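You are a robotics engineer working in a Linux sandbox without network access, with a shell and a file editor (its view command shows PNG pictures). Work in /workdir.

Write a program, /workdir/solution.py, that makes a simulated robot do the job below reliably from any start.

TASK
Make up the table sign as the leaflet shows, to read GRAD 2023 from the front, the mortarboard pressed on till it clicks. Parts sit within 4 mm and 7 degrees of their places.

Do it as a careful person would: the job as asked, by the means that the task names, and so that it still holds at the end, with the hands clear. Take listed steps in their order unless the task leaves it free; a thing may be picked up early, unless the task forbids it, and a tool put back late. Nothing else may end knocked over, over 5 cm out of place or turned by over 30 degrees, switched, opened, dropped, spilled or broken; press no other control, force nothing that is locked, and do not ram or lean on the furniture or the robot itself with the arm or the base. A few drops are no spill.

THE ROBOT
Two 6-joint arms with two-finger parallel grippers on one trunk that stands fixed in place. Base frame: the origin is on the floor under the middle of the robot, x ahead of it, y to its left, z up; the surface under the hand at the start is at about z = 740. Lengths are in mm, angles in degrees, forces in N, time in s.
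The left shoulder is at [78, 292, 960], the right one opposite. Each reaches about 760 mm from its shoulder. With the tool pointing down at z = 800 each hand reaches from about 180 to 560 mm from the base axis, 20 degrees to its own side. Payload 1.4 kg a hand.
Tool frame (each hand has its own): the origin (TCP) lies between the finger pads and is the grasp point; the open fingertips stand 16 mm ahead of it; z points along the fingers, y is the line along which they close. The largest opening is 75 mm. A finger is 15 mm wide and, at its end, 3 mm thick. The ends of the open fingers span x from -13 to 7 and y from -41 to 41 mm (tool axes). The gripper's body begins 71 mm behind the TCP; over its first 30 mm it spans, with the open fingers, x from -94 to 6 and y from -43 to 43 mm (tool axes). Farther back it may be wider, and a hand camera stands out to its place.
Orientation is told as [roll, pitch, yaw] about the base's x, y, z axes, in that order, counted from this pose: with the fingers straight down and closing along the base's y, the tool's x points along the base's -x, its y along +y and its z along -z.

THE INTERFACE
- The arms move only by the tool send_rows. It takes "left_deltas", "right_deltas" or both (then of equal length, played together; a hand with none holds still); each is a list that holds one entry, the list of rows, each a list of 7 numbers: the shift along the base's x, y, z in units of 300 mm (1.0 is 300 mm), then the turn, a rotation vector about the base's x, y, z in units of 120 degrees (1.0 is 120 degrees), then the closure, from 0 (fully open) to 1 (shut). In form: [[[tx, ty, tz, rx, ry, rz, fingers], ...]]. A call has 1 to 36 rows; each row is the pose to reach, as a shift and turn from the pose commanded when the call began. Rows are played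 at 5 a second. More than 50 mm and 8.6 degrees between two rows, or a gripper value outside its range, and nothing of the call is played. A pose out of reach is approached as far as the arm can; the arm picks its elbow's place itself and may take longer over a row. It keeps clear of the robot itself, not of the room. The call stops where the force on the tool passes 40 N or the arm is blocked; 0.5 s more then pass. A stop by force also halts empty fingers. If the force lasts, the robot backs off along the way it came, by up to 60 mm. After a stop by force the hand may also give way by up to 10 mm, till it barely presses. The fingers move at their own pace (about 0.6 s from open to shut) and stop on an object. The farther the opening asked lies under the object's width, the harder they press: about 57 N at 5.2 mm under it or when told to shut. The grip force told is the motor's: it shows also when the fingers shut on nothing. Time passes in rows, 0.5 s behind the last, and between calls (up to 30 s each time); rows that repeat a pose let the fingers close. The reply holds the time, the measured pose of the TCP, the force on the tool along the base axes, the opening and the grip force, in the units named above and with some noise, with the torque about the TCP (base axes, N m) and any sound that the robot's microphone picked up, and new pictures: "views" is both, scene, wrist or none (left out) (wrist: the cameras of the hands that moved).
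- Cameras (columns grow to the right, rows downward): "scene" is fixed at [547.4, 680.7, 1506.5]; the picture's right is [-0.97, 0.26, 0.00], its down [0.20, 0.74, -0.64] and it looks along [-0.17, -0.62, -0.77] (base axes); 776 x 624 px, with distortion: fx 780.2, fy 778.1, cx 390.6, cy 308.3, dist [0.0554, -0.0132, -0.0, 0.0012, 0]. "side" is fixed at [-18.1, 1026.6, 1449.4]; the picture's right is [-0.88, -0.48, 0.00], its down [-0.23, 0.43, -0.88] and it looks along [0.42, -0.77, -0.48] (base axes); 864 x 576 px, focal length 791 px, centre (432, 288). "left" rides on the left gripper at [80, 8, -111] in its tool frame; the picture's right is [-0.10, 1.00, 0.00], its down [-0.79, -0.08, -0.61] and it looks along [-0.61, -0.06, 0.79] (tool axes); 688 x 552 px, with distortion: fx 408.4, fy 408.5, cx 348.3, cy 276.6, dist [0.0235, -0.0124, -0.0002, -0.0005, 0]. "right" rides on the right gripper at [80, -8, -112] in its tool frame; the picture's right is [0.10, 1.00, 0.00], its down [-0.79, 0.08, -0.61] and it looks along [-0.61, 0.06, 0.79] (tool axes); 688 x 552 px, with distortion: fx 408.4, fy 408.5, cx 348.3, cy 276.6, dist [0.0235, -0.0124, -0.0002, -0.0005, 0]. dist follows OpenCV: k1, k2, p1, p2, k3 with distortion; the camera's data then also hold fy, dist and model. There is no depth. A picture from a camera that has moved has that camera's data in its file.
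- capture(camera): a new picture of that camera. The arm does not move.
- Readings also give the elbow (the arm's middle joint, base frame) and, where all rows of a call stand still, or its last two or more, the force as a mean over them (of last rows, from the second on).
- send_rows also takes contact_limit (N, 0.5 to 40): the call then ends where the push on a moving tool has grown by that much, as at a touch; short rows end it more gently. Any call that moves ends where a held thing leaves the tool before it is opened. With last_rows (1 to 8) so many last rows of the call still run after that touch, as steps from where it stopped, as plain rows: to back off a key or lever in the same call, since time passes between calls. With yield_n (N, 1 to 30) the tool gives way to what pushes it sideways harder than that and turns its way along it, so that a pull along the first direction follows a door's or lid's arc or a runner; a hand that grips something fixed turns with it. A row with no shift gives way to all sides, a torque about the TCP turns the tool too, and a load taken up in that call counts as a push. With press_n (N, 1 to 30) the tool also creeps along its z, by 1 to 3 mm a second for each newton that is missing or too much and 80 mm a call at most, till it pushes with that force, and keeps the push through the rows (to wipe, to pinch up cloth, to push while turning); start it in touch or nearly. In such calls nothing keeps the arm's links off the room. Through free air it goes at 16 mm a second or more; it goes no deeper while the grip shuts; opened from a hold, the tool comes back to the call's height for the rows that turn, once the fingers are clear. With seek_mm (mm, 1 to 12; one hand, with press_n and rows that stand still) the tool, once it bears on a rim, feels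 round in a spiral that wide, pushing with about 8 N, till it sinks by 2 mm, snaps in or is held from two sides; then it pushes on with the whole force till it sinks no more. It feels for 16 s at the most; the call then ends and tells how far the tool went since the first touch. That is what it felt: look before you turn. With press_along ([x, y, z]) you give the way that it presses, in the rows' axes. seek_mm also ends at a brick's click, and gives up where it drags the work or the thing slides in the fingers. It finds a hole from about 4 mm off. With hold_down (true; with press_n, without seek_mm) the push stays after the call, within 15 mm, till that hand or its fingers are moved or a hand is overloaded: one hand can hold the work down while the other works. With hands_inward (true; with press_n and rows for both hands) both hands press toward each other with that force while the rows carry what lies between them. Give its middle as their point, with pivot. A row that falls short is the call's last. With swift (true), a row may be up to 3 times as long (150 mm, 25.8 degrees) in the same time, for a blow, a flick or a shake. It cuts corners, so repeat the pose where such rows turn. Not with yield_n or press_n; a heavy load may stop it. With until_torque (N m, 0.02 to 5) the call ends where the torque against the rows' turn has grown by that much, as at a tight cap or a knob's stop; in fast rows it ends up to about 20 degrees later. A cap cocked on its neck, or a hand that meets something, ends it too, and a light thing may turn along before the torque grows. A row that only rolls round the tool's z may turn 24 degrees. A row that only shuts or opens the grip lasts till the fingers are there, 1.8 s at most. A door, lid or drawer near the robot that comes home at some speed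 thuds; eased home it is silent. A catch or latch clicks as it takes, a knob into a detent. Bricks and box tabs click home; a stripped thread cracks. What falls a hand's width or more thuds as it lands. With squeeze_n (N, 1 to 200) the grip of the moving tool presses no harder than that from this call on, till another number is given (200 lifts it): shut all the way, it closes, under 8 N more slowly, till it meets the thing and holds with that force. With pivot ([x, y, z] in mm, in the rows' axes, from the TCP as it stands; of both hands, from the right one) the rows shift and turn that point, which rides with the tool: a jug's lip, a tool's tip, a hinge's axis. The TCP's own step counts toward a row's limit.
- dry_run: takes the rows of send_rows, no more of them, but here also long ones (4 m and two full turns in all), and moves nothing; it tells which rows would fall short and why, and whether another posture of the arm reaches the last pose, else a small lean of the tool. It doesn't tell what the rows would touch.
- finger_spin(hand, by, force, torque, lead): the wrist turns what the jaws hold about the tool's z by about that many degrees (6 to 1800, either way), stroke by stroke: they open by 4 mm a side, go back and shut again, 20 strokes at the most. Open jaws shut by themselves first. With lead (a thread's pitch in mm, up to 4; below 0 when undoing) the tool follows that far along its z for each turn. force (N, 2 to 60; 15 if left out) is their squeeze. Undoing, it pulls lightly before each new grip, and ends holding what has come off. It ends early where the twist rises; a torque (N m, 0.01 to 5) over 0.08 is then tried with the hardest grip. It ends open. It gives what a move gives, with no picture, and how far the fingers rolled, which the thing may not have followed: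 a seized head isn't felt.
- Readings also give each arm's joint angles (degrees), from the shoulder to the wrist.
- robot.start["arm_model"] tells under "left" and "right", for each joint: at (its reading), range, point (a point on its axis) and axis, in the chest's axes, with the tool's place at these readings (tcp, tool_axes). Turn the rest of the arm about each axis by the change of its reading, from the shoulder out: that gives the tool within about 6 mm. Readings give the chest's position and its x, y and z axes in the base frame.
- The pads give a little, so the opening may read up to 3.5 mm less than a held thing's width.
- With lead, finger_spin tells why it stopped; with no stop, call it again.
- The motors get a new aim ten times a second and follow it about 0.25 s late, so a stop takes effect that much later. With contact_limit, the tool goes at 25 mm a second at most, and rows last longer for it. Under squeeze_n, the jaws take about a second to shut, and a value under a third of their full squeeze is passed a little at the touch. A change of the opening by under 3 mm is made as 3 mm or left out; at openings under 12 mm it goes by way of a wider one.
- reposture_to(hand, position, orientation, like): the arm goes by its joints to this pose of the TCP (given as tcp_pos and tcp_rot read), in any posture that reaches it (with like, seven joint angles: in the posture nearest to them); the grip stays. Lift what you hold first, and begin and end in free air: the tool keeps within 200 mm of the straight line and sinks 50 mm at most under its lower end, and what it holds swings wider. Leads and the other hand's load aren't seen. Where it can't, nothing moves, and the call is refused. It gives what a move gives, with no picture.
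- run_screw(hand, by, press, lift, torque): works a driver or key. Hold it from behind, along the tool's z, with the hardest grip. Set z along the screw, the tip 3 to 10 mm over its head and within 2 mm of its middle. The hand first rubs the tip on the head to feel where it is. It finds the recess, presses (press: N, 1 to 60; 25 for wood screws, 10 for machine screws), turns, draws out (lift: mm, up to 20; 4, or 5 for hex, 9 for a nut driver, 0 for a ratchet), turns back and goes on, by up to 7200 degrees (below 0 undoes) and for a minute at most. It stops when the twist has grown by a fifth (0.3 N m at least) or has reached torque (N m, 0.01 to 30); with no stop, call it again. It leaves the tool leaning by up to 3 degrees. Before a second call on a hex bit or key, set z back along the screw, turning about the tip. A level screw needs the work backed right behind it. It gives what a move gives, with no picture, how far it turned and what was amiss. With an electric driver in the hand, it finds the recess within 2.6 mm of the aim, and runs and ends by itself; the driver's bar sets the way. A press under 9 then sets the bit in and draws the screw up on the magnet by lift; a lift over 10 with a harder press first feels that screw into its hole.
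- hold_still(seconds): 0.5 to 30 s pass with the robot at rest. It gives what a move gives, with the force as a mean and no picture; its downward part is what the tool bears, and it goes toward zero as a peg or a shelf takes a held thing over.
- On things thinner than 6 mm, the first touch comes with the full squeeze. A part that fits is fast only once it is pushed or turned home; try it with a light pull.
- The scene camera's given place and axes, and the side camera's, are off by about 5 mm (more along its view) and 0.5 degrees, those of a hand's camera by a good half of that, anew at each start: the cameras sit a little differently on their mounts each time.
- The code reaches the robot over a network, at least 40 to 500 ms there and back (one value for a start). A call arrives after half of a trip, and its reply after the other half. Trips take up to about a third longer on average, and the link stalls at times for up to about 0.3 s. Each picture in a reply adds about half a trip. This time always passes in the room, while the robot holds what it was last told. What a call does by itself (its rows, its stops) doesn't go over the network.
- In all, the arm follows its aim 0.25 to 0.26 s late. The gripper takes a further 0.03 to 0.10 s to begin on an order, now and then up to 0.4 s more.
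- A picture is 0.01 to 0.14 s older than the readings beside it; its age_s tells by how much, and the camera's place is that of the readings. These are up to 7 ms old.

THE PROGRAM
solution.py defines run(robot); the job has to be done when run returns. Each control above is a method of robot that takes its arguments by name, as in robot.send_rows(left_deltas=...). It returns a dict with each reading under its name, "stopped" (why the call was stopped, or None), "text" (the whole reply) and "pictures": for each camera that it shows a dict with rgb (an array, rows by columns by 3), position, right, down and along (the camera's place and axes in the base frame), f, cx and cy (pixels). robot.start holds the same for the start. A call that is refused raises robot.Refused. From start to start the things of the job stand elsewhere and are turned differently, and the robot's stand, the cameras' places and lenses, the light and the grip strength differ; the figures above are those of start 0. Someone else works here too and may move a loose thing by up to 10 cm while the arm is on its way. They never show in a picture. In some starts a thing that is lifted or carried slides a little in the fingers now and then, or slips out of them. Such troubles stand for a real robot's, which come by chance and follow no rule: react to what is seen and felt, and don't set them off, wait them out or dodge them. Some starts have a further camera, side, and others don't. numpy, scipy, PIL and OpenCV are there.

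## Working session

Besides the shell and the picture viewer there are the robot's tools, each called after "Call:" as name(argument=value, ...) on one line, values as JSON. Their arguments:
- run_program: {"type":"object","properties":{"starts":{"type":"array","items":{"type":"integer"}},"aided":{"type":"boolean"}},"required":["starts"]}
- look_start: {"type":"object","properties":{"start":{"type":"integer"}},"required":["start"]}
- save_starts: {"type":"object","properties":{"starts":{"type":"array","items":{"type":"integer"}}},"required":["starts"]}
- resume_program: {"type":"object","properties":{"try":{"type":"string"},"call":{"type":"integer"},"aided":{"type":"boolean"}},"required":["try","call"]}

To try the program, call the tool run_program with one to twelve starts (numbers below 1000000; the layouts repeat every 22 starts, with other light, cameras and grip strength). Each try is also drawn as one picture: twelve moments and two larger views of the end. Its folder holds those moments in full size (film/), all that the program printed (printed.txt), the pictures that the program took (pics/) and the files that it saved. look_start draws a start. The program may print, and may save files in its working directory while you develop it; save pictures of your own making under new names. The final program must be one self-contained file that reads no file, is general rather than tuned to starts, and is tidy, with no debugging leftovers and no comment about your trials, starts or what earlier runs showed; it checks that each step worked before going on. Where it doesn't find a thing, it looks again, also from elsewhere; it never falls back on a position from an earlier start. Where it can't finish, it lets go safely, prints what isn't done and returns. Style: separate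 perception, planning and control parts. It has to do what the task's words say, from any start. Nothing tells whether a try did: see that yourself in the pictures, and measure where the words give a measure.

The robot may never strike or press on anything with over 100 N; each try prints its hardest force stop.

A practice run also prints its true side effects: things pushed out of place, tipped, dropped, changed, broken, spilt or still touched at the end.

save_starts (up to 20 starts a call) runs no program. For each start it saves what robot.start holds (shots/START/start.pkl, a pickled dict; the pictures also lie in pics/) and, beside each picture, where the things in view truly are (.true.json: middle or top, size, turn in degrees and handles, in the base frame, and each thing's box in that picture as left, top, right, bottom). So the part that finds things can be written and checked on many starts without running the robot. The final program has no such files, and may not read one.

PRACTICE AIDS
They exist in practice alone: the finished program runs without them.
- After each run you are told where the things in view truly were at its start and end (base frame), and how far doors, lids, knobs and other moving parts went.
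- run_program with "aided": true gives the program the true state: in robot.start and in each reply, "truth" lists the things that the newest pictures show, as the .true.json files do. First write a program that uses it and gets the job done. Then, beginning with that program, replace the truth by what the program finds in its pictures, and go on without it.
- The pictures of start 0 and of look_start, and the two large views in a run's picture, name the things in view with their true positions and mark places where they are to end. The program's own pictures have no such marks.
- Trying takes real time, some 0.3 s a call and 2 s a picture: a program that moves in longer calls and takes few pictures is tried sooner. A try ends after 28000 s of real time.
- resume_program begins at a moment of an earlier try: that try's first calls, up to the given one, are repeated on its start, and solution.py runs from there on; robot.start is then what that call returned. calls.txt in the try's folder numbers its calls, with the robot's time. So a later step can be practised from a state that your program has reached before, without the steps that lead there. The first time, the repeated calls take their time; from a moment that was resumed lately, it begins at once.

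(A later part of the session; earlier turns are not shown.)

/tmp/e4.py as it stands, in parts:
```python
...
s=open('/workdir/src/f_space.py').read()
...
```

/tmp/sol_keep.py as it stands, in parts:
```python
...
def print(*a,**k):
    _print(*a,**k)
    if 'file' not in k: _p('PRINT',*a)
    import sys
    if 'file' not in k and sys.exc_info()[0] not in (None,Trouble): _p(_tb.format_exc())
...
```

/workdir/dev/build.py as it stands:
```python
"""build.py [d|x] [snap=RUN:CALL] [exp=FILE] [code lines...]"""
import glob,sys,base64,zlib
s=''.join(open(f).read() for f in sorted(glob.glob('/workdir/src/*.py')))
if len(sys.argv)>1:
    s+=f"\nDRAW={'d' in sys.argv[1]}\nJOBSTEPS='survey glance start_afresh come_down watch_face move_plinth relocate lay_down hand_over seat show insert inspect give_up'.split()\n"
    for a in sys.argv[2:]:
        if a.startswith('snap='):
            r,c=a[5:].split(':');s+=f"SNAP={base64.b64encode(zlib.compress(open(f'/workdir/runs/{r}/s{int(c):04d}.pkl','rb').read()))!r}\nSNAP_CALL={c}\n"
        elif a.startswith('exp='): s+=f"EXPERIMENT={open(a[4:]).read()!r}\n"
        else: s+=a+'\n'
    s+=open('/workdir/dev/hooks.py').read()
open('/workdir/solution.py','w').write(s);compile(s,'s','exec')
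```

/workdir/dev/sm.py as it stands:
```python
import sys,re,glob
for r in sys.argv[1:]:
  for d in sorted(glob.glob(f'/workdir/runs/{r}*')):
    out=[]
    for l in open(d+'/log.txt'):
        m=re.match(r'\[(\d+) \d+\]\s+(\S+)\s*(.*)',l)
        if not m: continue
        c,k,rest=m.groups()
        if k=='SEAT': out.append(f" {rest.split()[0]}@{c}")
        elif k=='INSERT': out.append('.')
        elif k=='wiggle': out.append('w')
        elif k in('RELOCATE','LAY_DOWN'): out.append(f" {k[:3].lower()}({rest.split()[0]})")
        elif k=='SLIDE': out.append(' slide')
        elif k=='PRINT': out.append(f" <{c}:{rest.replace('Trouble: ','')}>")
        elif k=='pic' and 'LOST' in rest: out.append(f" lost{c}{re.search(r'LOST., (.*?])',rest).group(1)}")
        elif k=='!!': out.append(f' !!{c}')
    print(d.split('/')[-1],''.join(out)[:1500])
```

```bash
cd /workdir && python3 dev/build.py d "CALL_CAP=1400" "CPU_CAP=700" && wc -l solution.py src/*.py && ls
```

```text
  2995 solution.py
   179 src/a_geometry.py
   251 src/b_shapes.py
   202 src/c_robot.py
   301 src/d_vision.py
   619 src/e_world.py
   225 src/f_space.py
   452 src/g_plans.py
   223 src/h_control.py
   425 src/i_job.py
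  5872 total
dev
pics
runs
shots
solution.py
src
start0
```

Call:
run_program(starts=[239,240,241,242,243,244,245,246,247,248,249,250])

```text
start 239: the program ran to its end; ended at 913 s after 498 calls; force stops 0; side effects: none; picture: runs/034_start239/film.png
truly, at the start (base frame, mm): sign plinth middle [590.0, -41.0, 779.0], turned 116.0 degrees; g-shaped letter middle [584.0, -422.0, 748.0], turned -83.0 degrees; r-shaped letter middle [582.0, 175.0, 748.0], turned -89.0 degrees; a-shaped letter middle [656.0, -250.0, 748.0], turned -86.0 degrees; d-shaped letter middle [566.0, 258.0, 748.0], turned -97.0 degrees; two-shaped numeral middle [475.0, -287.0, 748.0], turned -108.0 degrees; zero-shaped numeral middle [379.0, 220.0, 748.0], turned -59.0 degrees; two-shaped numeral middle [358.0, 58.0, 748.0], turned -58.0 degrees; three-shaped numeral middle [380.0, -243.0, 748.0], turned -49.0 degrees; mortarboard middle [383.0, -108.0, 751.0], turned 73.0 degrees
truly, at the end (base frame, mm): sign plinth middle [335.0, -24.0, 779.0], turned 94.0 degrees; g-shaped letter middle [312.0, -124.0, 846.0], turned 94.0 degrees; r-shaped letter middle [307.0, -59.0, 846.0], turned 94.0 degrees; a-shaped letter middle [303.0, 7.0, 846.0], turned 94.0 degrees; d-shaped letter middle [299.0, 73.0, 846.0], turned 94.0 degrees; two-shaped numeral middle [366.0, -31.0, 781.0], turned 94.0 degrees; zero-shaped numeral middle [369.0, -81.0, 781.0], turned 94.0 degrees; two-shaped numeral middle [372.0, -131.0, 781.0], turned 94.0 degrees; three-shaped numeral middle [363.0, 19.0, 781.0], turned 94.0 degrees; mortarboard middle [367.0, 82.0, 791.0], turned 94.0 degrees
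The sign is made up.
calls 498 pics 196 clock 912 cpu 93

start 240: the program ran to its end; ended at 920 s after 482 calls; force stops 0; side effects: none; picture: runs/034_start240/film.png
truly, at the start (base frame, mm): sign plinth middle [461.0, -9.0, 779.0], turned 150.0 degrees; g-shaped letter middle [641.0, -398.0, 748.0], turned -80.0 degrees; r-shaped letter middle [558.0, 173.0, 748.0], turned -99.0 degrees; a-shaped letter middle [546.0, -225.0, 748.0], turned -86.0 degrees; d-shaped letter middle [679.0, 256.0, 748.0], turned -102.0 degrees; two-shaped numeral middle [423.0, -290.0, 748.0], turned -103.0 degrees; zero-shaped numeral middle [421.0, 252.0, 748.0], turned -92.0 degrees; two-shaped numeral middle [421.0, 183.0, 748.0], turned -113.0 degrees; three-shaped numeral middle [513.0, -372.0, 748.0], turned -46.0 degrees; mortarboard middle [417.0, -194.0, 751.0], turned 19.0 degrees
truly, at the end (base frame, mm): sign plinth middle [339.0, 40.0, 779.0], turned 110.0 degrees; g-shaped letter middle [345.0, -64.0, 846.0], turned 110.0 degrees; r-shaped letter middle [322.0, -2.0, 846.0], turned 110.0 degrees; a-shaped letter middle [299.0, 60.0, 846.0], turned 111.0 degrees; d-shaped letter middle [276.0, 122.0, 846.0], turned 110.0 degrees; two-shaped numeral middle [370.0, 42.0, 781.0], turned 110.0 degrees; zero-shaped numeral middle [388.0, -6.0, 781.0], turned 110.0 degrees; two-shaped numeral middle [405.0, -52.0, 781.0], turned 110.0 degrees; three-shaped numeral middle [353.0, 88.0, 781.0], turned 110.0 degrees; mortarboard middle [339.0, 150.0, 791.0], turned 110.0 degrees
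Trouble: the A isn't where it was
Trouble: the cap has slid in the fingers
The sign is made up.
calls 482 pics 204 clock 918 cpu 87

start 241: the program ran to its end; ended at 953 s after 501 calls; force stops 0; side effects: none; picture: runs/034_start241/film.png
truly, at the start (base frame, mm): sign plinth middle [582.0, -107.0, 779.0], turned -65.0 degrees; g-shaped letter middle [552.0, -450.0, 748.0], turned -87.0 degrees; r-shaped letter middle [549.0, 103.0, 748.0], turned -77.0 degrees; a-shaped letter middle [646.0, -320.0, 748.0], turned -77.0 degrees; d-shaped letter middle [563.0, 199.0, 748.0], turned -93.0 degrees; two-shaped numeral middle [535.0, -328.0, 748.0], turned -128.0 degrees; zero-shaped numeral middle [350.0, 181.0, 748.0], turned -64.0 degrees; two-shaped numeral middle [437.0, 100.0, 748.0], turned -92.0 degrees; three-shaped numeral middle [324.0, -279.0, 748.0], turned -71.0 degrees; mortarboard middle [358.0, -72.0, 751.0], turned -108.0 degrees
truly, at the end (base frame, mm): sign plinth middle [349.0, 42.0, 779.0], turned -62.0 degrees; g-shaped letter middle [330.0, 143.0, 846.0], turned -62.0 degrees; r-shaped letter middle [361.0, 85.0, 846.0], turned -62.0 degrees; a-shaped letter middle [391.0, 26.0, 846.0], turned -62.0 degrees; d-shaped letter middle [422.0, -32.0, 846.0], turned -63.0 degrees; two-shaped numeral middle [272.0, 124.0, 781.0], turned -62.0 degrees; zero-shaped numeral middle [295.0, 80.0, 781.0], turned -62.0 degrees; two-shaped numeral middle [319.0, 36.0, 781.0], turned -62.0 degrees; three-shaped numeral middle [342.0, -9.0, 781.0], turned -63.0 degrees; mortarboard middle [364.0, -68.0, 791.0], turned -62.0 degrees
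The sign is made up.
calls 501 pics 200 clock 952 cpu 102

start 242: the program ran to its end; ended at 808 s after 479 calls; force stops 0; side effects: none; picture: runs/034_start242/film.png
truly, at the start (base frame, mm): sign plinth middle [482.0, 68.0, 779.0], turned -13.0 degrees; g-shaped letter middle [670.0, -337.0, 748.0], turned -71.0 degrees; r-shaped letter middle [591.0, 206.0, 748.0], turned -89.0 degrees; a-shaped letter middle [563.0, -223.0, 748.0], turned -84.0 degrees; d-shaped letter middle [630.0, 310.0, 748.0], turned -104.0 degrees; two-shaped numeral middle [574.0, -154.0, 748.0], turned -87.0 degrees; zero-shaped numeral middle [441.0, 313.0, 748.0], turned -62.0 degrees; two-shaped numeral middle [471.0, 231.0, 748.0], turned -109.0 degrees; three-shaped numeral middle [358.0, -300.0, 748.0], turned -63.0 degrees; mortarboard middle [516.0, -76.0, 751.0], turned 167.0 degrees
truly, at the end (base frame, mm): sign plinth middle [355.0, 47.0, 779.0], turned 47.0 degrees; g-shaped letter middle [266.0, -5.0, 846.0], turned 47.0 degrees; r-shaped letter middle [311.0, 43.0, 846.0], turned 47.0 degrees; a-shaped letter middle [355.0, 91.0, 846.0], turned 47.0 degrees; d-shaped letter middle [400.0, 140.0, 846.0], turned 47.0 degrees; two-shaped numeral middle [371.0, 20.0, 781.0], turned 47.0 degrees; zero-shaped numeral middle [337.0, -17.0, 781.0], turned 47.0 degrees; two-shaped numeral middle [303.0, -53.0, 781.0], turned 47.0 degrees; three-shaped numeral middle [405.0, 57.0, 781.0], turned 47.0 degrees; mortarboard middle [454.0, 97.0, 791.0], turned 47.0 degrees
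The sign is made up.
calls 479 pics 194 clock 807 cpu 78

start 243: the program ran to its end; ended at 971 s after 439 calls; force stops 0; side effects: none; picture: runs/034_start243/film.png
truly, at the start (base frame, mm): sign plinth middle [450.0, -1.0, 779.0], turned 180.0 degrees; g-shaped letter middle [576.0, -414.0, 748.0], turned -90.0 degrees; r-shaped letter middle [584.0, 134.0, 748.0], turned -79.0 degrees; a-shaped letter middle [624.0, -264.0, 748.0], turned -104.0 degrees; d-shaped letter middle [701.0, 173.0, 748.0], turned -101.0 degrees; two-shaped numeral middle [509.0, -206.0, 748.0], turned -89.0 degrees; zero-shaped numeral middle [480.0, 217.0, 748.0], turned -76.0 degrees; two-shaped numeral middle [583.0, 229.0, 748.0], turned -124.0 degrees; three-shaped numeral middle [380.0, -248.0, 748.0], turned -88.0 degrees; mortarboard middle [392.0, -150.0, 751.0], turned -138.0 degrees
truly, at the end (base frame, mm): sign plinth middle [340.0, 100.0, 779.0], turned 120.0 degrees; g-shaped letter middle [364.0, -1.0, 846.0], turned 120.0 degrees; r-shaped letter middle [330.0, 57.0, 846.0], turned 121.0 degrees; a-shaped letter middle [297.0, 113.0, 846.0], turned 120.0 degrees; d-shaped letter middle [263.0, 170.0, 846.0], turned 121.0 degrees; two-shaped numeral middle [370.0, 107.0, 781.0], turned 120.0 degrees; zero-shaped numeral middle [395.0, 64.0, 781.0], turned 121.0 degrees; two-shaped numeral middle [421.0, 21.0, 781.0], turned 121.0 degrees; three-shaped numeral middle [344.0, 150.0, 781.0], turned 120.0 degrees; mortarboard middle [320.0, 209.0, 791.0], turned 120.0 degrees
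The sign is made up.
calls 439 pics 188 clock 968 cpu 84

start 244: the program ran to its end; ended at 856 s after 506 calls; force stops 0; side effects: none; picture: runs/034_start244/film.png
truly, at the start (base frame, mm): sign plinth middle [516.0, 48.0, 779.0], turned -89.0 degrees; g-shaped letter middle [605.0, -293.0, 748.0], turned -122.0 degrees; r-shaped letter middle [562.0, 271.0, 748.0], turned -97.0 degrees; a-shaped letter middle [610.0, -167.0, 748.0], turned -49.0 degrees; d-shaped letter middle [577.0, 398.0, 748.0], turned -114.0 degrees; two-shaped numeral middle [399.0, -189.0, 748.0], turned -112.0 degrees; zero-shaped numeral middle [435.0, 334.0, 748.0], turned -103.0 degrees; two-shaped numeral middle [388.0, 223.0, 748.0], turned -123.0 degrees; three-shaped numeral middle [487.0, -186.0, 748.0], turned -75.0 degrees; mortarboard middle [390.0, -44.0, 751.0], turned 177.0 degrees
truly, at the end (base frame, mm): sign plinth middle [355.0, 41.0, 779.0], turned -68.0 degrees; g-shaped letter middle [346.0, 144.0, 846.0], turned -68.0 degrees; r-shaped letter middle [371.0, 83.0, 846.0], turned -68.0 degrees; a-shaped letter middle [396.0, 22.0, 846.0], turned -68.0 degrees; d-shaped letter middle [420.0, -40.0, 846.0], turned -68.0 degrees; two-shaped numeral middle [287.0, 131.0, 781.0], turned -68.0 degrees; zero-shaped numeral middle [305.0, 85.0, 781.0], turned -68.0 degrees; two-shaped numeral middle [324.0, 38.0, 781.0], turned -68.0 degrees; three-shaped numeral middle [343.0, -8.0, 781.0], turned -68.0 degrees; mortarboard middle [359.0, -70.0, 791.0], turned -68.0 degrees
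The sign is made up.
calls 506 pics 201 clock 855 cpu 93

start 245: the program ran to its end; ended at 1070 s after 482 calls; force stops 0; side effects: none; picture: runs/034_start245/film.png
truly, at the start (base frame, mm): sign plinth middle [525.0, -116.0, 779.0], turned -172.0 degrees; g-shaped letter middle [551.0, -508.0, 748.0], turned -66.0 degrees; r-shaped letter middle [659.0, 42.0, 748.0], turned -65.0 degrees; a-shaped letter middle [487.0, -261.0, 748.0], turned -109.0 degrees; d-shaped letter middle [628.0, 180.0, 748.0], turned -76.0 degrees; two-shaped numeral middle [405.0, -352.0, 748.0], turned -134.0 degrees; zero-shaped numeral middle [555.0, 93.0, 748.0], turned -82.0 degrees; two-shaped numeral middle [406.0, 70.0, 748.0], turned -70.0 degrees; three-shaped numeral middle [546.0, -409.0, 748.0], turned -87.0 degrees; mortarboard middle [289.0, -209.0, 751.0], turned -69.0 degrees
truly, at the end (base frame, mm): sign plinth middle [358.0, -31.0, 779.0], turned 127.0 degrees; g-shaped letter middle [394.0, -128.0, 846.0], turned 127.0 degrees; r-shaped letter middle [354.0, -76.0, 846.0], turned 127.0 degrees; a-shaped letter middle [314.0, -23.0, 846.0], turned 127.0 degrees; d-shaped letter middle [274.0, 30.0, 846.0], turned 127.0 degrees; two-shaped numeral middle [387.0, -20.0, 781.0], turned 127.0 degrees; zero-shaped numeral middle [417.0, -60.0, 781.0], turned 127.0 degrees; two-shaped numeral middle [448.0, -100.0, 781.0], turned 127.0 degrees; three-shaped numeral middle [357.0, 20.0, 781.0], turned 127.0 degrees; mortarboard middle [325.0, 75.0, 791.0], turned 127.0 degrees
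Trouble: the 2 isn't where it was
The sign is made up.
calls 482 pics 198 clock 1067 cpu 92

start 246: the program ran to its end; ended at 776 s after 459 calls; force stops 0; side effects: none; picture: runs/034_start246/film.png
truly, at the start (base frame, mm): sign plinth middle [372.0, -19.0, 779.0], turned -152.0 degrees; g-shaped letter middle [577.0, -365.0, 748.0], turned -94.0 degrees; r-shaped letter middle [626.0, 141.0, 748.0], turned -81.0 degrees; a-shaped letter middle [568.0, -265.0, 748.0], turned -89.0 degrees; d-shaped letter middle [621.0, 262.0, 748.0], turned -105.0 degrees; two-shaped numeral middle [546.0, -187.0, 748.0], turned -83.0 degrees; zero-shaped numeral middle [512.0, 269.0, 748.0], turned -111.0 degrees; two-shaped numeral middle [413.0, 164.0, 748.0], turned -89.0 degrees; three-shaped numeral middle [452.0, -252.0, 748.0], turned -102.0 degrees; mortarboard middle [329.0, -245.0, 751.0], turned -15.0 degrees
truly, at the end (base frame, mm): sign plinth middle [376.0, 1.0, 779.0], turned -172.0 degrees; g-shaped letter middle [478.0, -14.0, 846.0], turned -172.0 degrees; r-shaped letter middle [413.0, -24.0, 846.0], turned -172.0 degrees; a-shaped letter middle [347.0, -34.0, 846.0], turned -172.0 degrees; d-shaped letter middle [282.0, -43.0, 846.0], turned -172.0 degrees; two-shaped numeral middle [479.0, 47.0, 781.0], turned -172.0 degrees; zero-shaped numeral middle [429.0, 39.0, 781.0], turned -171.0 degrees; two-shaped numeral middle [380.0, 32.0, 781.0], turned -172.0 degrees; three-shaped numeral middle [331.0, 25.0, 781.0], turned -172.0 degrees; mortarboard middle [267.0, 24.0, 791.0], turned -172.0 degrees
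The sign is made up.
calls 459 pics 189 clock 776 cpu 79

start 247: the program ran to its end; ended at 1013 s after 518 calls; force stops 0; side effects: none; picture: runs/034_start247/film.png
truly, at the start (base frame, mm): sign plinth middle [474.0, 8.0, 779.0], turned 170.0 degrees; g-shaped letter middle [711.0, -365.0, 748.0], turned -97.0 degrees; r-shaped letter middle [548.0, 169.0, 748.0], turned -98.0 degrees; a-shaped letter middle [558.0, -301.0, 748.0], turned -73.0 degrees; d-shaped letter middle [627.0, 288.0, 748.0], turned -116.0 degrees; two-shaped numeral middle [390.0, -209.0, 748.0], turned -91.0 degrees; zero-shaped numeral middle [329.0, 215.0, 748.0], turned -97.0 degrees; two-shaped numeral middle [409.0, 155.0, 748.0], turned -82.0 degrees; three-shaped numeral middle [513.0, -404.0, 748.0], turned -45.0 degrees; mortarboard middle [337.0, -140.0, 751.0], turned -95.0 degrees
truly, at the end (base frame, mm): sign plinth middle [326.0, 3.0, 779.0], turned 110.0 degrees; g-shaped letter middle [331.0, -100.0, 846.0], turned 110.0 degrees; r-shaped letter middle [309.0, -38.0, 846.0], turned 110.0 degrees; a-shaped letter middle [287.0, 24.0, 846.0], turned 110.0 degrees; d-shaped letter middle [265.0, 86.0, 846.0], turned 110.0 degrees; two-shaped numeral middle [357.0, 5.0, 781.0], turned 109.0 degrees; zero-shaped numeral middle [374.0, -43.0, 781.0], turned 110.0 degrees; two-shaped numeral middle [391.0, -90.0, 781.0], turned 110.0 degrees; three-shaped numeral middle [341.0, 52.0, 781.0], turned 110.0 degrees; mortarboard middle [327.0, 114.0, 791.0], turned 110.0 degrees
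Trouble: the G has slid in the fingers
The sign is made up.
calls 518 pics 196 clock 1012 cpu 86

start 248: the program ran to its end; ended at 767 s after 438 calls; force stops 0; side effects: none; picture: runs/034_start248/film.png
truly, at the start (base frame, mm): sign plinth middle [400.0, -64.0, 779.0], turned 9.0 degrees; g-shaped letter middle [615.0, -472.0, 748.0], turned -126.0 degrees; r-shaped letter middle [619.0, 21.0, 748.0], turned -110.0 degrees; a-shaped letter middle [521.0, -270.0, 748.0], turned -102.0 degrees; d-shaped letter middle [553.0, 190.0, 748.0], turned -63.0 degrees; two-shaped numeral middle [354.0, -309.0, 748.0], turned -70.0 degrees; zero-shaped numeral middle [336.0, 90.0, 748.0], turned -86.0 degrees; two-shaped numeral middle [507.0, 100.0, 748.0], turned -74.0 degrees; three-shaped numeral middle [428.0, -440.0, 748.0], turned -60.0 degrees; mortarboard middle [419.0, -206.0, 751.0], turned -25.0 degrees
truly, at the end (base frame, mm): sign plinth middle [400.0, -63.0, 779.0], turned 9.0 degrees; g-shaped letter middle [298.0, -49.0, 846.0], turned 8.0 degrees; r-shaped letter middle [363.0, -39.0, 846.0], turned 9.0 degrees; a-shaped letter middle [428.0, -29.0, 846.0], turned 8.0 degrees; d-shaped letter middle [494.0, -19.0, 846.0], turned 8.0 degrees; two-shaped numeral middle [396.0, -94.0, 781.0], turned 8.0 degrees; zero-shaped numeral middle [347.0, -102.0, 781.0], turned 9.0 degrees; two-shaped numeral middle [297.0, -110.0, 781.0], turned 9.0 degrees; three-shaped numeral middle [445.0, -87.0, 781.0], turned 8.0 degrees; mortarboard middle [509.0, -86.0, 791.0], turned 8.0 degrees
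The sign is made up.
calls 438 pics 179 clock 766 cpu 77

start 249: the program ran to its end; ended at 1018 s after 492 calls; force stops 0; side effects: none; picture: runs/034_start249/film.png
truly, at the start (base frame, mm): sign plinth middle [440.0, -111.0, 779.0], turned 171.0 degrees; g-shaped letter middle [590.0, -515.0, 748.0], turned -119.0 degrees; r-shaped letter middle [567.0, 63.0, 748.0], turned -62.0 degrees; a-shaped letter middle [570.0, -263.0, 748.0], turned -100.0 degrees; d-shaped letter middle [611.0, 168.0, 748.0], turned -68.0 degrees; two-shaped numeral middle [563.0, -434.0, 748.0], turned -86.0 degrees; zero-shaped numeral middle [482.0, 153.0, 748.0], turned -79.0 degrees; two-shaped numeral middle [405.0, 66.0, 748.0], turned -123.0 degrees; three-shaped numeral middle [478.0, -475.0, 748.0], turned -85.0 degrees; mortarboard middle [356.0, -292.0, 751.0], turned -114.0 degrees
truly, at the end (base frame, mm): sign plinth middle [440.0, -111.0, 779.0], turned 171.0 degrees; g-shaped letter middle [532.0, -157.0, 846.0], turned 171.0 degrees; r-shaped letter middle [468.0, -146.0, 846.0], turned 171.0 degrees; a-shaped letter middle [402.0, -136.0, 846.0], turned 170.0 degrees; d-shaped letter middle [337.0, -125.0, 846.0], turned 171.0 degrees; two-shaped numeral middle [453.0, -83.0, 781.0], turned 171.0 degrees; zero-shaped numeral middle [503.0, -91.0, 781.0], turned 172.0 degrees; two-shaped numeral middle [552.0, -99.0, 781.0], turned 171.0 degrees; three-shaped numeral middle [404.0, -75.0, 781.0], turned 170.0 degrees; mortarboard middle [343.0, -57.0, 791.0], turned 171.0 degrees
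The sign is made up.
calls 492 pics 193 clock 1016 cpu 73

start 250: the program ran to its end; ended at 951 s after 507 calls; force stops 0; side effects: none; picture: runs/034_start250/film.png
truly, at the start (base frame, mm): sign plinth middle [647.0, -50.0, 779.0], turned -82.0 degrees; g-shaped letter middle [668.0, -362.0, 748.0], turned -102.0 degrees; r-shaped letter middle [484.0, 33.0, 748.0], turned -118.0 degrees; a-shaped letter middle [610.0, -259.0, 748.0], turned -86.0 degrees; d-shaped letter middle [592.0, 295.0, 748.0], turned -86.0 degrees; two-shaped numeral middle [318.0, -182.0, 748.0], turned -68.0 degrees; zero-shaped numeral middle [553.0, 227.0, 748.0], turned -101.0 degrees; two-shaped numeral middle [407.0, 139.0, 748.0], turned -122.0 degrees; three-shaped numeral middle [491.0, -315.0, 748.0], turned -77.0 degrees; mortarboard middle [461.0, -162.0, 751.0], turned -120.0 degrees
truly, at the end (base frame, mm): sign plinth middle [346.0, 33.0, 779.0], turned -68.0 degrees; g-shaped letter middle [337.0, 136.0, 846.0], turned -68.0 degrees; r-shaped letter middle [362.0, 75.0, 846.0], turned -68.0 degrees; a-shaped letter middle [386.0, 13.0, 846.0], turned -68.0 degrees; d-shaped letter middle [411.0, -48.0, 846.0], turned -68.0 degrees; two-shaped numeral middle [278.0, 123.0, 781.0], turned -68.0 degrees; zero-shaped numeral middle [296.0, 77.0, 781.0], turned -69.0 degrees; two-shaped numeral middle [315.0, 30.0, 781.0], turned -68.0 degrees; three-shaped numeral middle [334.0, -16.0, 781.0], turned -68.0 degrees; mortarboard middle [350.0, -78.0, 791.0], turned -68.0 degrees
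Trouble: the R isn't where it was
The sign is made up.
calls 507 pics 207 clock 949 cpu 93
```

```bash
cd /workdir && ls runs/034_start239 | head -30; python3 dev/sm.py 034; cat runs/034_start239/printed.txt | tail -5
```

```text
calls.txt
film
film.png
log.txt
moves.pkl
o001_scene.jpg
o002_left.jpg
o003_right.jpg
o004_scene.jpg
o005_left.jpg
o006_right.jpg
o007_scene.jpg
o008_left.jpg
o009_left.jpg
o010_left.jpg
o011_left.jpg
o012_scene.jpg
o013_right.jpg
o014_right.jpg
o015_right.jpg
o016_right.jpg
o017_scene.jpg
o018_left.jpg
o019_left.jpg
o020_left.jpg
o021_scene.jpg
o022_left.jpg
o023_right.jpg
o024_scene.jpg
o025_right.jpg
034_start239  slide rel(2) lay(2) rel(cap) lay(cap) G@89. R@138. A@185. D@233. 2@279. 0@326. 2@381. lay(3) 3@443. cap@469. <498:The sign is made up.>
034_start240  slide G@53.w R@100. <123:the A isn't where it was> A@150.w D@198. 2@243. 0@292. 2@336. 3@382. rel(cap) lay(cap) cap@430 <434:the cap has slid in the fingers> lay(cap) cap@458. <482:The sign is made up.>
034_start241  slide rel(R) lay(R) rel(0) lay(0) rel(2) lay(2) rel(cap) lay(cap) G@121. R@168. A@219. D@263. 2@310. 0@356. 2@399. 3@440. cap@472. <501:The sign is made up.>
034_start242  slide G@55. R@101.w. A@159. D@206. 2@257. 0@299. 2@345. 3@394.w. rel(cap) lay(cap) cap@456. <479:The sign is made up.>
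034_start243  slide G@55. R@99. A@143. D@187. 2@232. 0@275.w 2@320. 3@366. rel(cap) lay(cap) cap@411. <439:The sign is made up.>
034_start244  slide rel(2) lay(2) rel(cap) lay(cap) G@81. R@124. A@167. D@210.w. 2@272.w.w.w. 0@354. 2@397. 3@441. cap@476.w <506:The sign is made up.>
034_start245  slide rel(2) <10:the 2 isn't where it was> slide rel(2) lay(2) G@75.w R@126. A@172.w D@222. 2@270. 0@313. 2@356. 3@402.w rel(cap) lay(cap) cap@455. <482:The sign is made up.>
034_start246  slide G@50. R@98. A@142. D@191. 2@236.w 0@284. 2@327. 3@374.w.w. cap@438. <459:The sign is made up.>
034_start247  slide rel(cap) lay(cap) G@72.w <90:the G has slid in the fingers> G@90.w R@146. A@197.w.w D@257. 2@304.w. 0@366. 2@414. 3@461. cap@492. <518:The sign is made up.>
034_start248  G@30. rel(R) lay(R) R@94. A@144. D@193. 2@244. 0@287. 2@329. 3@372. cap@410. <438:The sign is made up.>
034_start249  rel(G) lay(G) G@61. R@115. A@163.w D@212. 2@258. 0@306. 2@349.w 3@414.w rel(cap) lay(cap) cap@469. <492:The sign is made up.>
034_start250  slide rel(R) lost14['R'] <15:the R isn't where it was> slide rel(R) lay(R) rel(2) lay(2) rel(cap) lay(cap) G@108. R@153. A@203. D@246. 2@293. 0@335.w. 2@403. 3@450. cap@481. <507:The sign is made up.>
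The sign is made up.
calls 498 pics 196 clock 912 cpu 93
```

View /workdir/runs/034_start243/film.png

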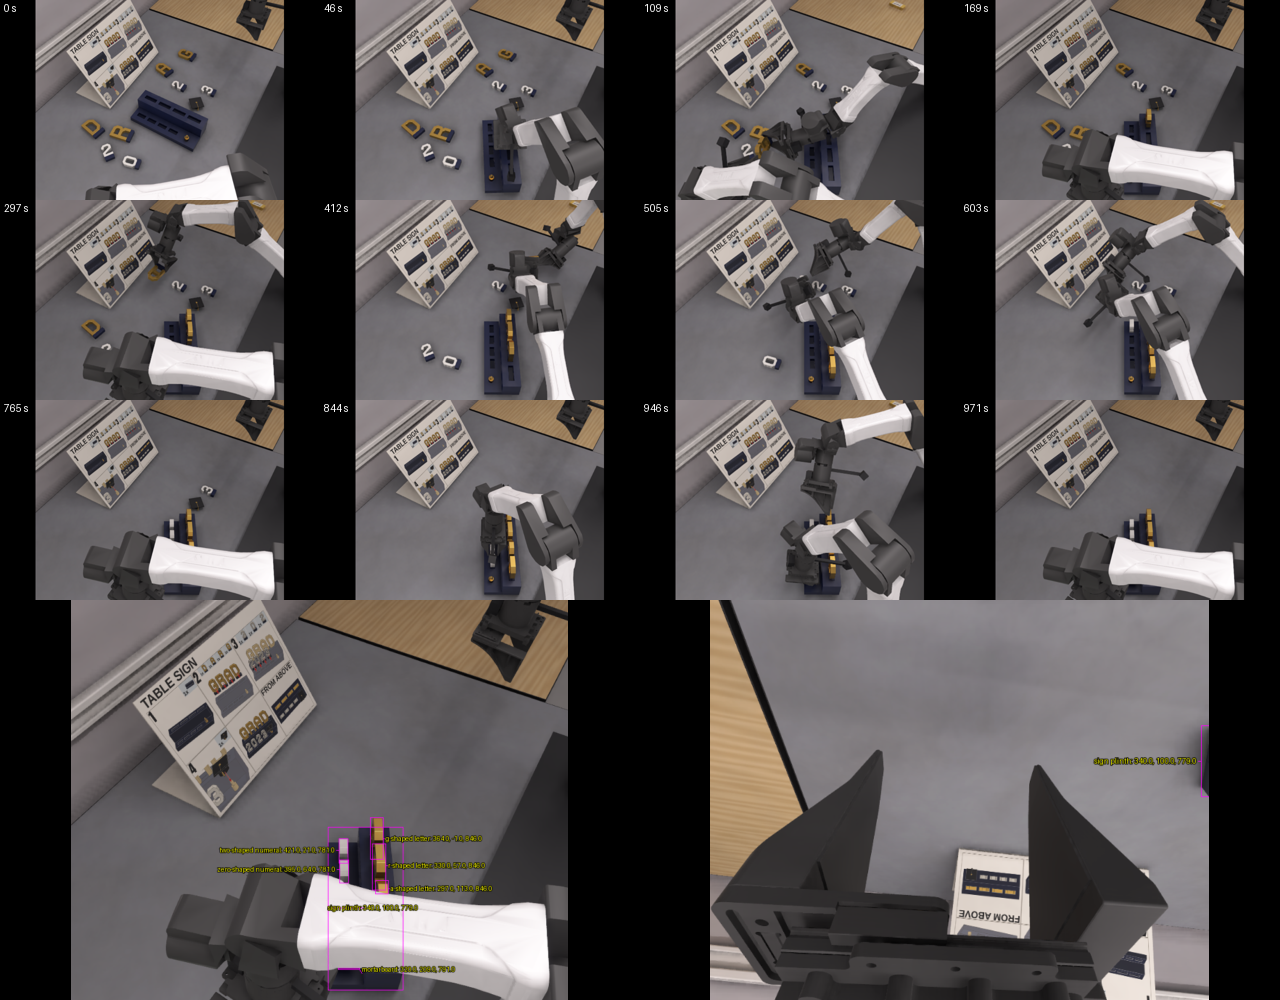

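```bash
cd /workdir && grep -rl "truly" runs/034_start239 | head; cat > dev/chk.py <<'EOF'
"""stdin: lines 'start: x y z yaw; ...' in the order plinth G R A D 2 0 2 3 cap -> places in the plinth's frame"""
import sys, re, numpy as np
for line in sys.stdin:
    if ':' not in line: continue
    name, rest = line.split(':', 1)
    v = np.array([float(x) for x in re.findall(r'-?\d+\.?\d*', rest)]).reshape(10, 4)
    a = np.radians(v[0, 3]); R = np.array([[np.cos(a), -np.sin(a)], [np.sin(a), np.cos(a)]])
    loc = (v[1:, :2] - v[0, :2]) @ R
    dy = (v[1:, 3] - v[0, 3] + 180) % 360 - 180
    print(name, ' '.join('%s(%.0f,%.0f,%.0f,%+.0f)' % (n, *l, z, d) for n, l, z, d in zip('GRAD2023c', loc, v[1:, 2], dy)))
EOF
python3 dev/chk.py <<'EOF'
239: 335 -24 779 94 312 -124 846 94 307 -59 846 94 303 7 846 94 299 73 846 94 366 -31 781 94 369 -81 781 94 372 -131 781 94 363 19 781 94 367 82 791 94
240: 339 40 779 110 345 -64 846 110 322 -2 846 110 299 60 846 111 276 122 846 110 370 42 781 110 388 -6 781 110 405 -52 781 110 353 88 781 110 339 150 791 110
241: 349 42 779 -62 330 143 846 -62 361 85 846 -62 391 26 846 -62 422 -32 846 -63 272 124 781 -62 295 80 781 -62 319 36 781 -62 342 -9 781 -63 364 -68 791 -62
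242: 355 47 779 47 266 -5 846 47 311 43 846 47 355 91 846 47 400 140 846 47 371 20 781 47 337 -17 781 47 303 -53 781 47 405 57 781 47 454 97 791 47
243: 340 100 779 120 364 -1 846 120 330 57 846 121 297 113 846 120 263 170 846 121 370 107 781 120 395 64 781 121 421 21 781 121 344 150 781 120 320 209 791 120
244: 355 41 779 -68 346 144 846 -68 371 83 846 -68 396 22 846 -68 420 -40 846 -68 287 131 781 -68 305 85 781 -68 324 38 781 -68 343 -8 781 -68 359 -70 791 -68
245: 358 -31 779 127 394 -128 846 127 354 -76 846 127 314 -23 846 127 274 30 846 127 387 -20 781 127 417 -60 781 127 448 -100 781 127 357 20 781 127 325 75 791 127
246: 376 1 779 -172 478 -14 846 -172 413 -24 846 -172 347 -34 846 -172 282 -43 846 -172 479 47 781 -172 429 39 781 -171 380 32 781 -172 331 25 781 -172 267 24 791 -172
247: 326 3 779 110 331 -100 846 110 309 -38 846 110 287 24 846 110 265 86 846 110 357 5 781 109 374 -43 781 110 391 -90 781 110 341 52 781 110 327 114 791 110
248: 400 -63 779 9 298 -49 846 8 363 -39 846 9 428 -29 846 8 494 -19 846 8 396 -94 781 8 347 -102 781 9 297 -110 781 9 445 -87 781 8 509 -86 791 8
249: 440 -111 779 171 532 -157 846 171 468 -146 846 171 402 -136 846 170 337 -125 846 171 453 -83 781 171 503 -91 781 172 552 -99 781 171 404 -75 781 170 343 -57 791 171
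250: 346 33 779 -68 337 136 846 -68 362 75 846 -68 386 13 846 -68 411 -48 846 -68 278 123 781 -68 296 77 781 -69 315 30 781 -68 334 -16 781 -68 350 -78 791 -68
EOF
```

```text
runs/034_start239/solution.py
239 G(-98,30,846,+0) R(-33,30,846,+0) A(33,30,846,+0) D(99,29,846,+0) 2(-9,-30,781,+0) 0(-59,-30,781,+0) 2(-109,-29,781,+0) 3(41,-31,781,+0) c(104,-39,791,+0)
240 G(-100,30,846,+0) R(-34,30,846,+0) A(32,31,846,+1) D(99,31,846,+0) 2(-9,-30,781,+0) 0(-60,-30,781,+0) 2(-109,-31,781,+0) 3(40,-30,781,+0) c(103,-38,791,+0)
241 G(-98,31,846,+0) R(-32,31,846,+0) A(34,30,846,+0) D(100,30,846,-1) 2(-109,-29,781,+0) 0(-59,-30,781,+0) 2(-9,-29,781,+0) 3(42,-30,781,-1) c(104,-38,791,+0)
242 G(-99,30,846,+0) R(-33,29,846,+0) A(32,30,846,+0) D(99,31,846,+0) 2(-9,-30,781,+0) 0(-59,-30,781,+0) 2(-109,-30,781,+0) 3(41,-30,781,+0) c(104,-38,791,+0)
243 G(-99,30,846,+0) R(-32,30,846,+1) A(33,31,846,+0) D(99,32,846,+1) 2(-9,-29,781,+0) 0(-59,-30,781,+1) 2(-109,-31,781,+1) 3(41,-28,781,+0) c(104,-37,791,+0)
244 G(-99,30,846,+0) R(-33,31,846,+0) A(33,31,846,+0) D(99,30,846,+0) 2(-109,-29,781,+0) 0(-60,-30,781,+0) 2(-9,-30,781,+0) 3(41,-29,781,+0) c(104,-38,791,+0)
245 G(-99,30,846,+0) R(-34,30,846,+0) A(33,30,846,+0) D(99,30,846,+0) 2(-9,-30,781,+0) 0(-59,-30,781,+0) 2(-109,-30,781,+0) 3(41,-30,781,+0) c(105,-37,791,+0)
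246 G(-99,29,846,+0) R(-33,30,846,+0) A(34,31,846,+0) D(99,30,846,+0) 2(-108,-31,781,+0) 0(-58,-30,781,+1) 2(-8,-30,781,+0) 3(41,-30,781,+0) c(105,-38,791,+0)
247 G(-98,31,846,+0) R(-33,30,846,+0) A(33,29,846,+0) D(99,29,846,+0) 2(-9,-30,781,-1) 0(-60,-29,781,+0) 2(-110,-29,781,+0) 3(41,-31,781,+0) c(104,-39,791,+0)
248 G(-99,30,846,-1) R(-33,29,846,+0) A(33,29,846,-1) D(100,29,846,-1) 2(-9,-30,781,-1) 0(-58,-30,781,+0) 2(-109,-30,781,+0) 3(41,-31,781,-1) c(104,-40,791,-1)
249 G(-98,31,846,+0) R(-33,30,846,+0) A(34,31,846,-1) D(100,30,846,+0) 2(-8,-30,781,+0) 0(-59,-30,781,+1) 2(-109,-29,781,+0) 3(41,-30,781,-1) c(104,-38,791,+0)
250 G(-99,30,846,+0) R(-33,31,846,+0) A(34,30,846,+0) D(99,30,846,+0) 2(-109,-29,781,+0) 0(-60,-30,781,-1) 2(-9,-30,781,+0) 3(41,-29,781,+0) c(104,-38,791,+0)
```

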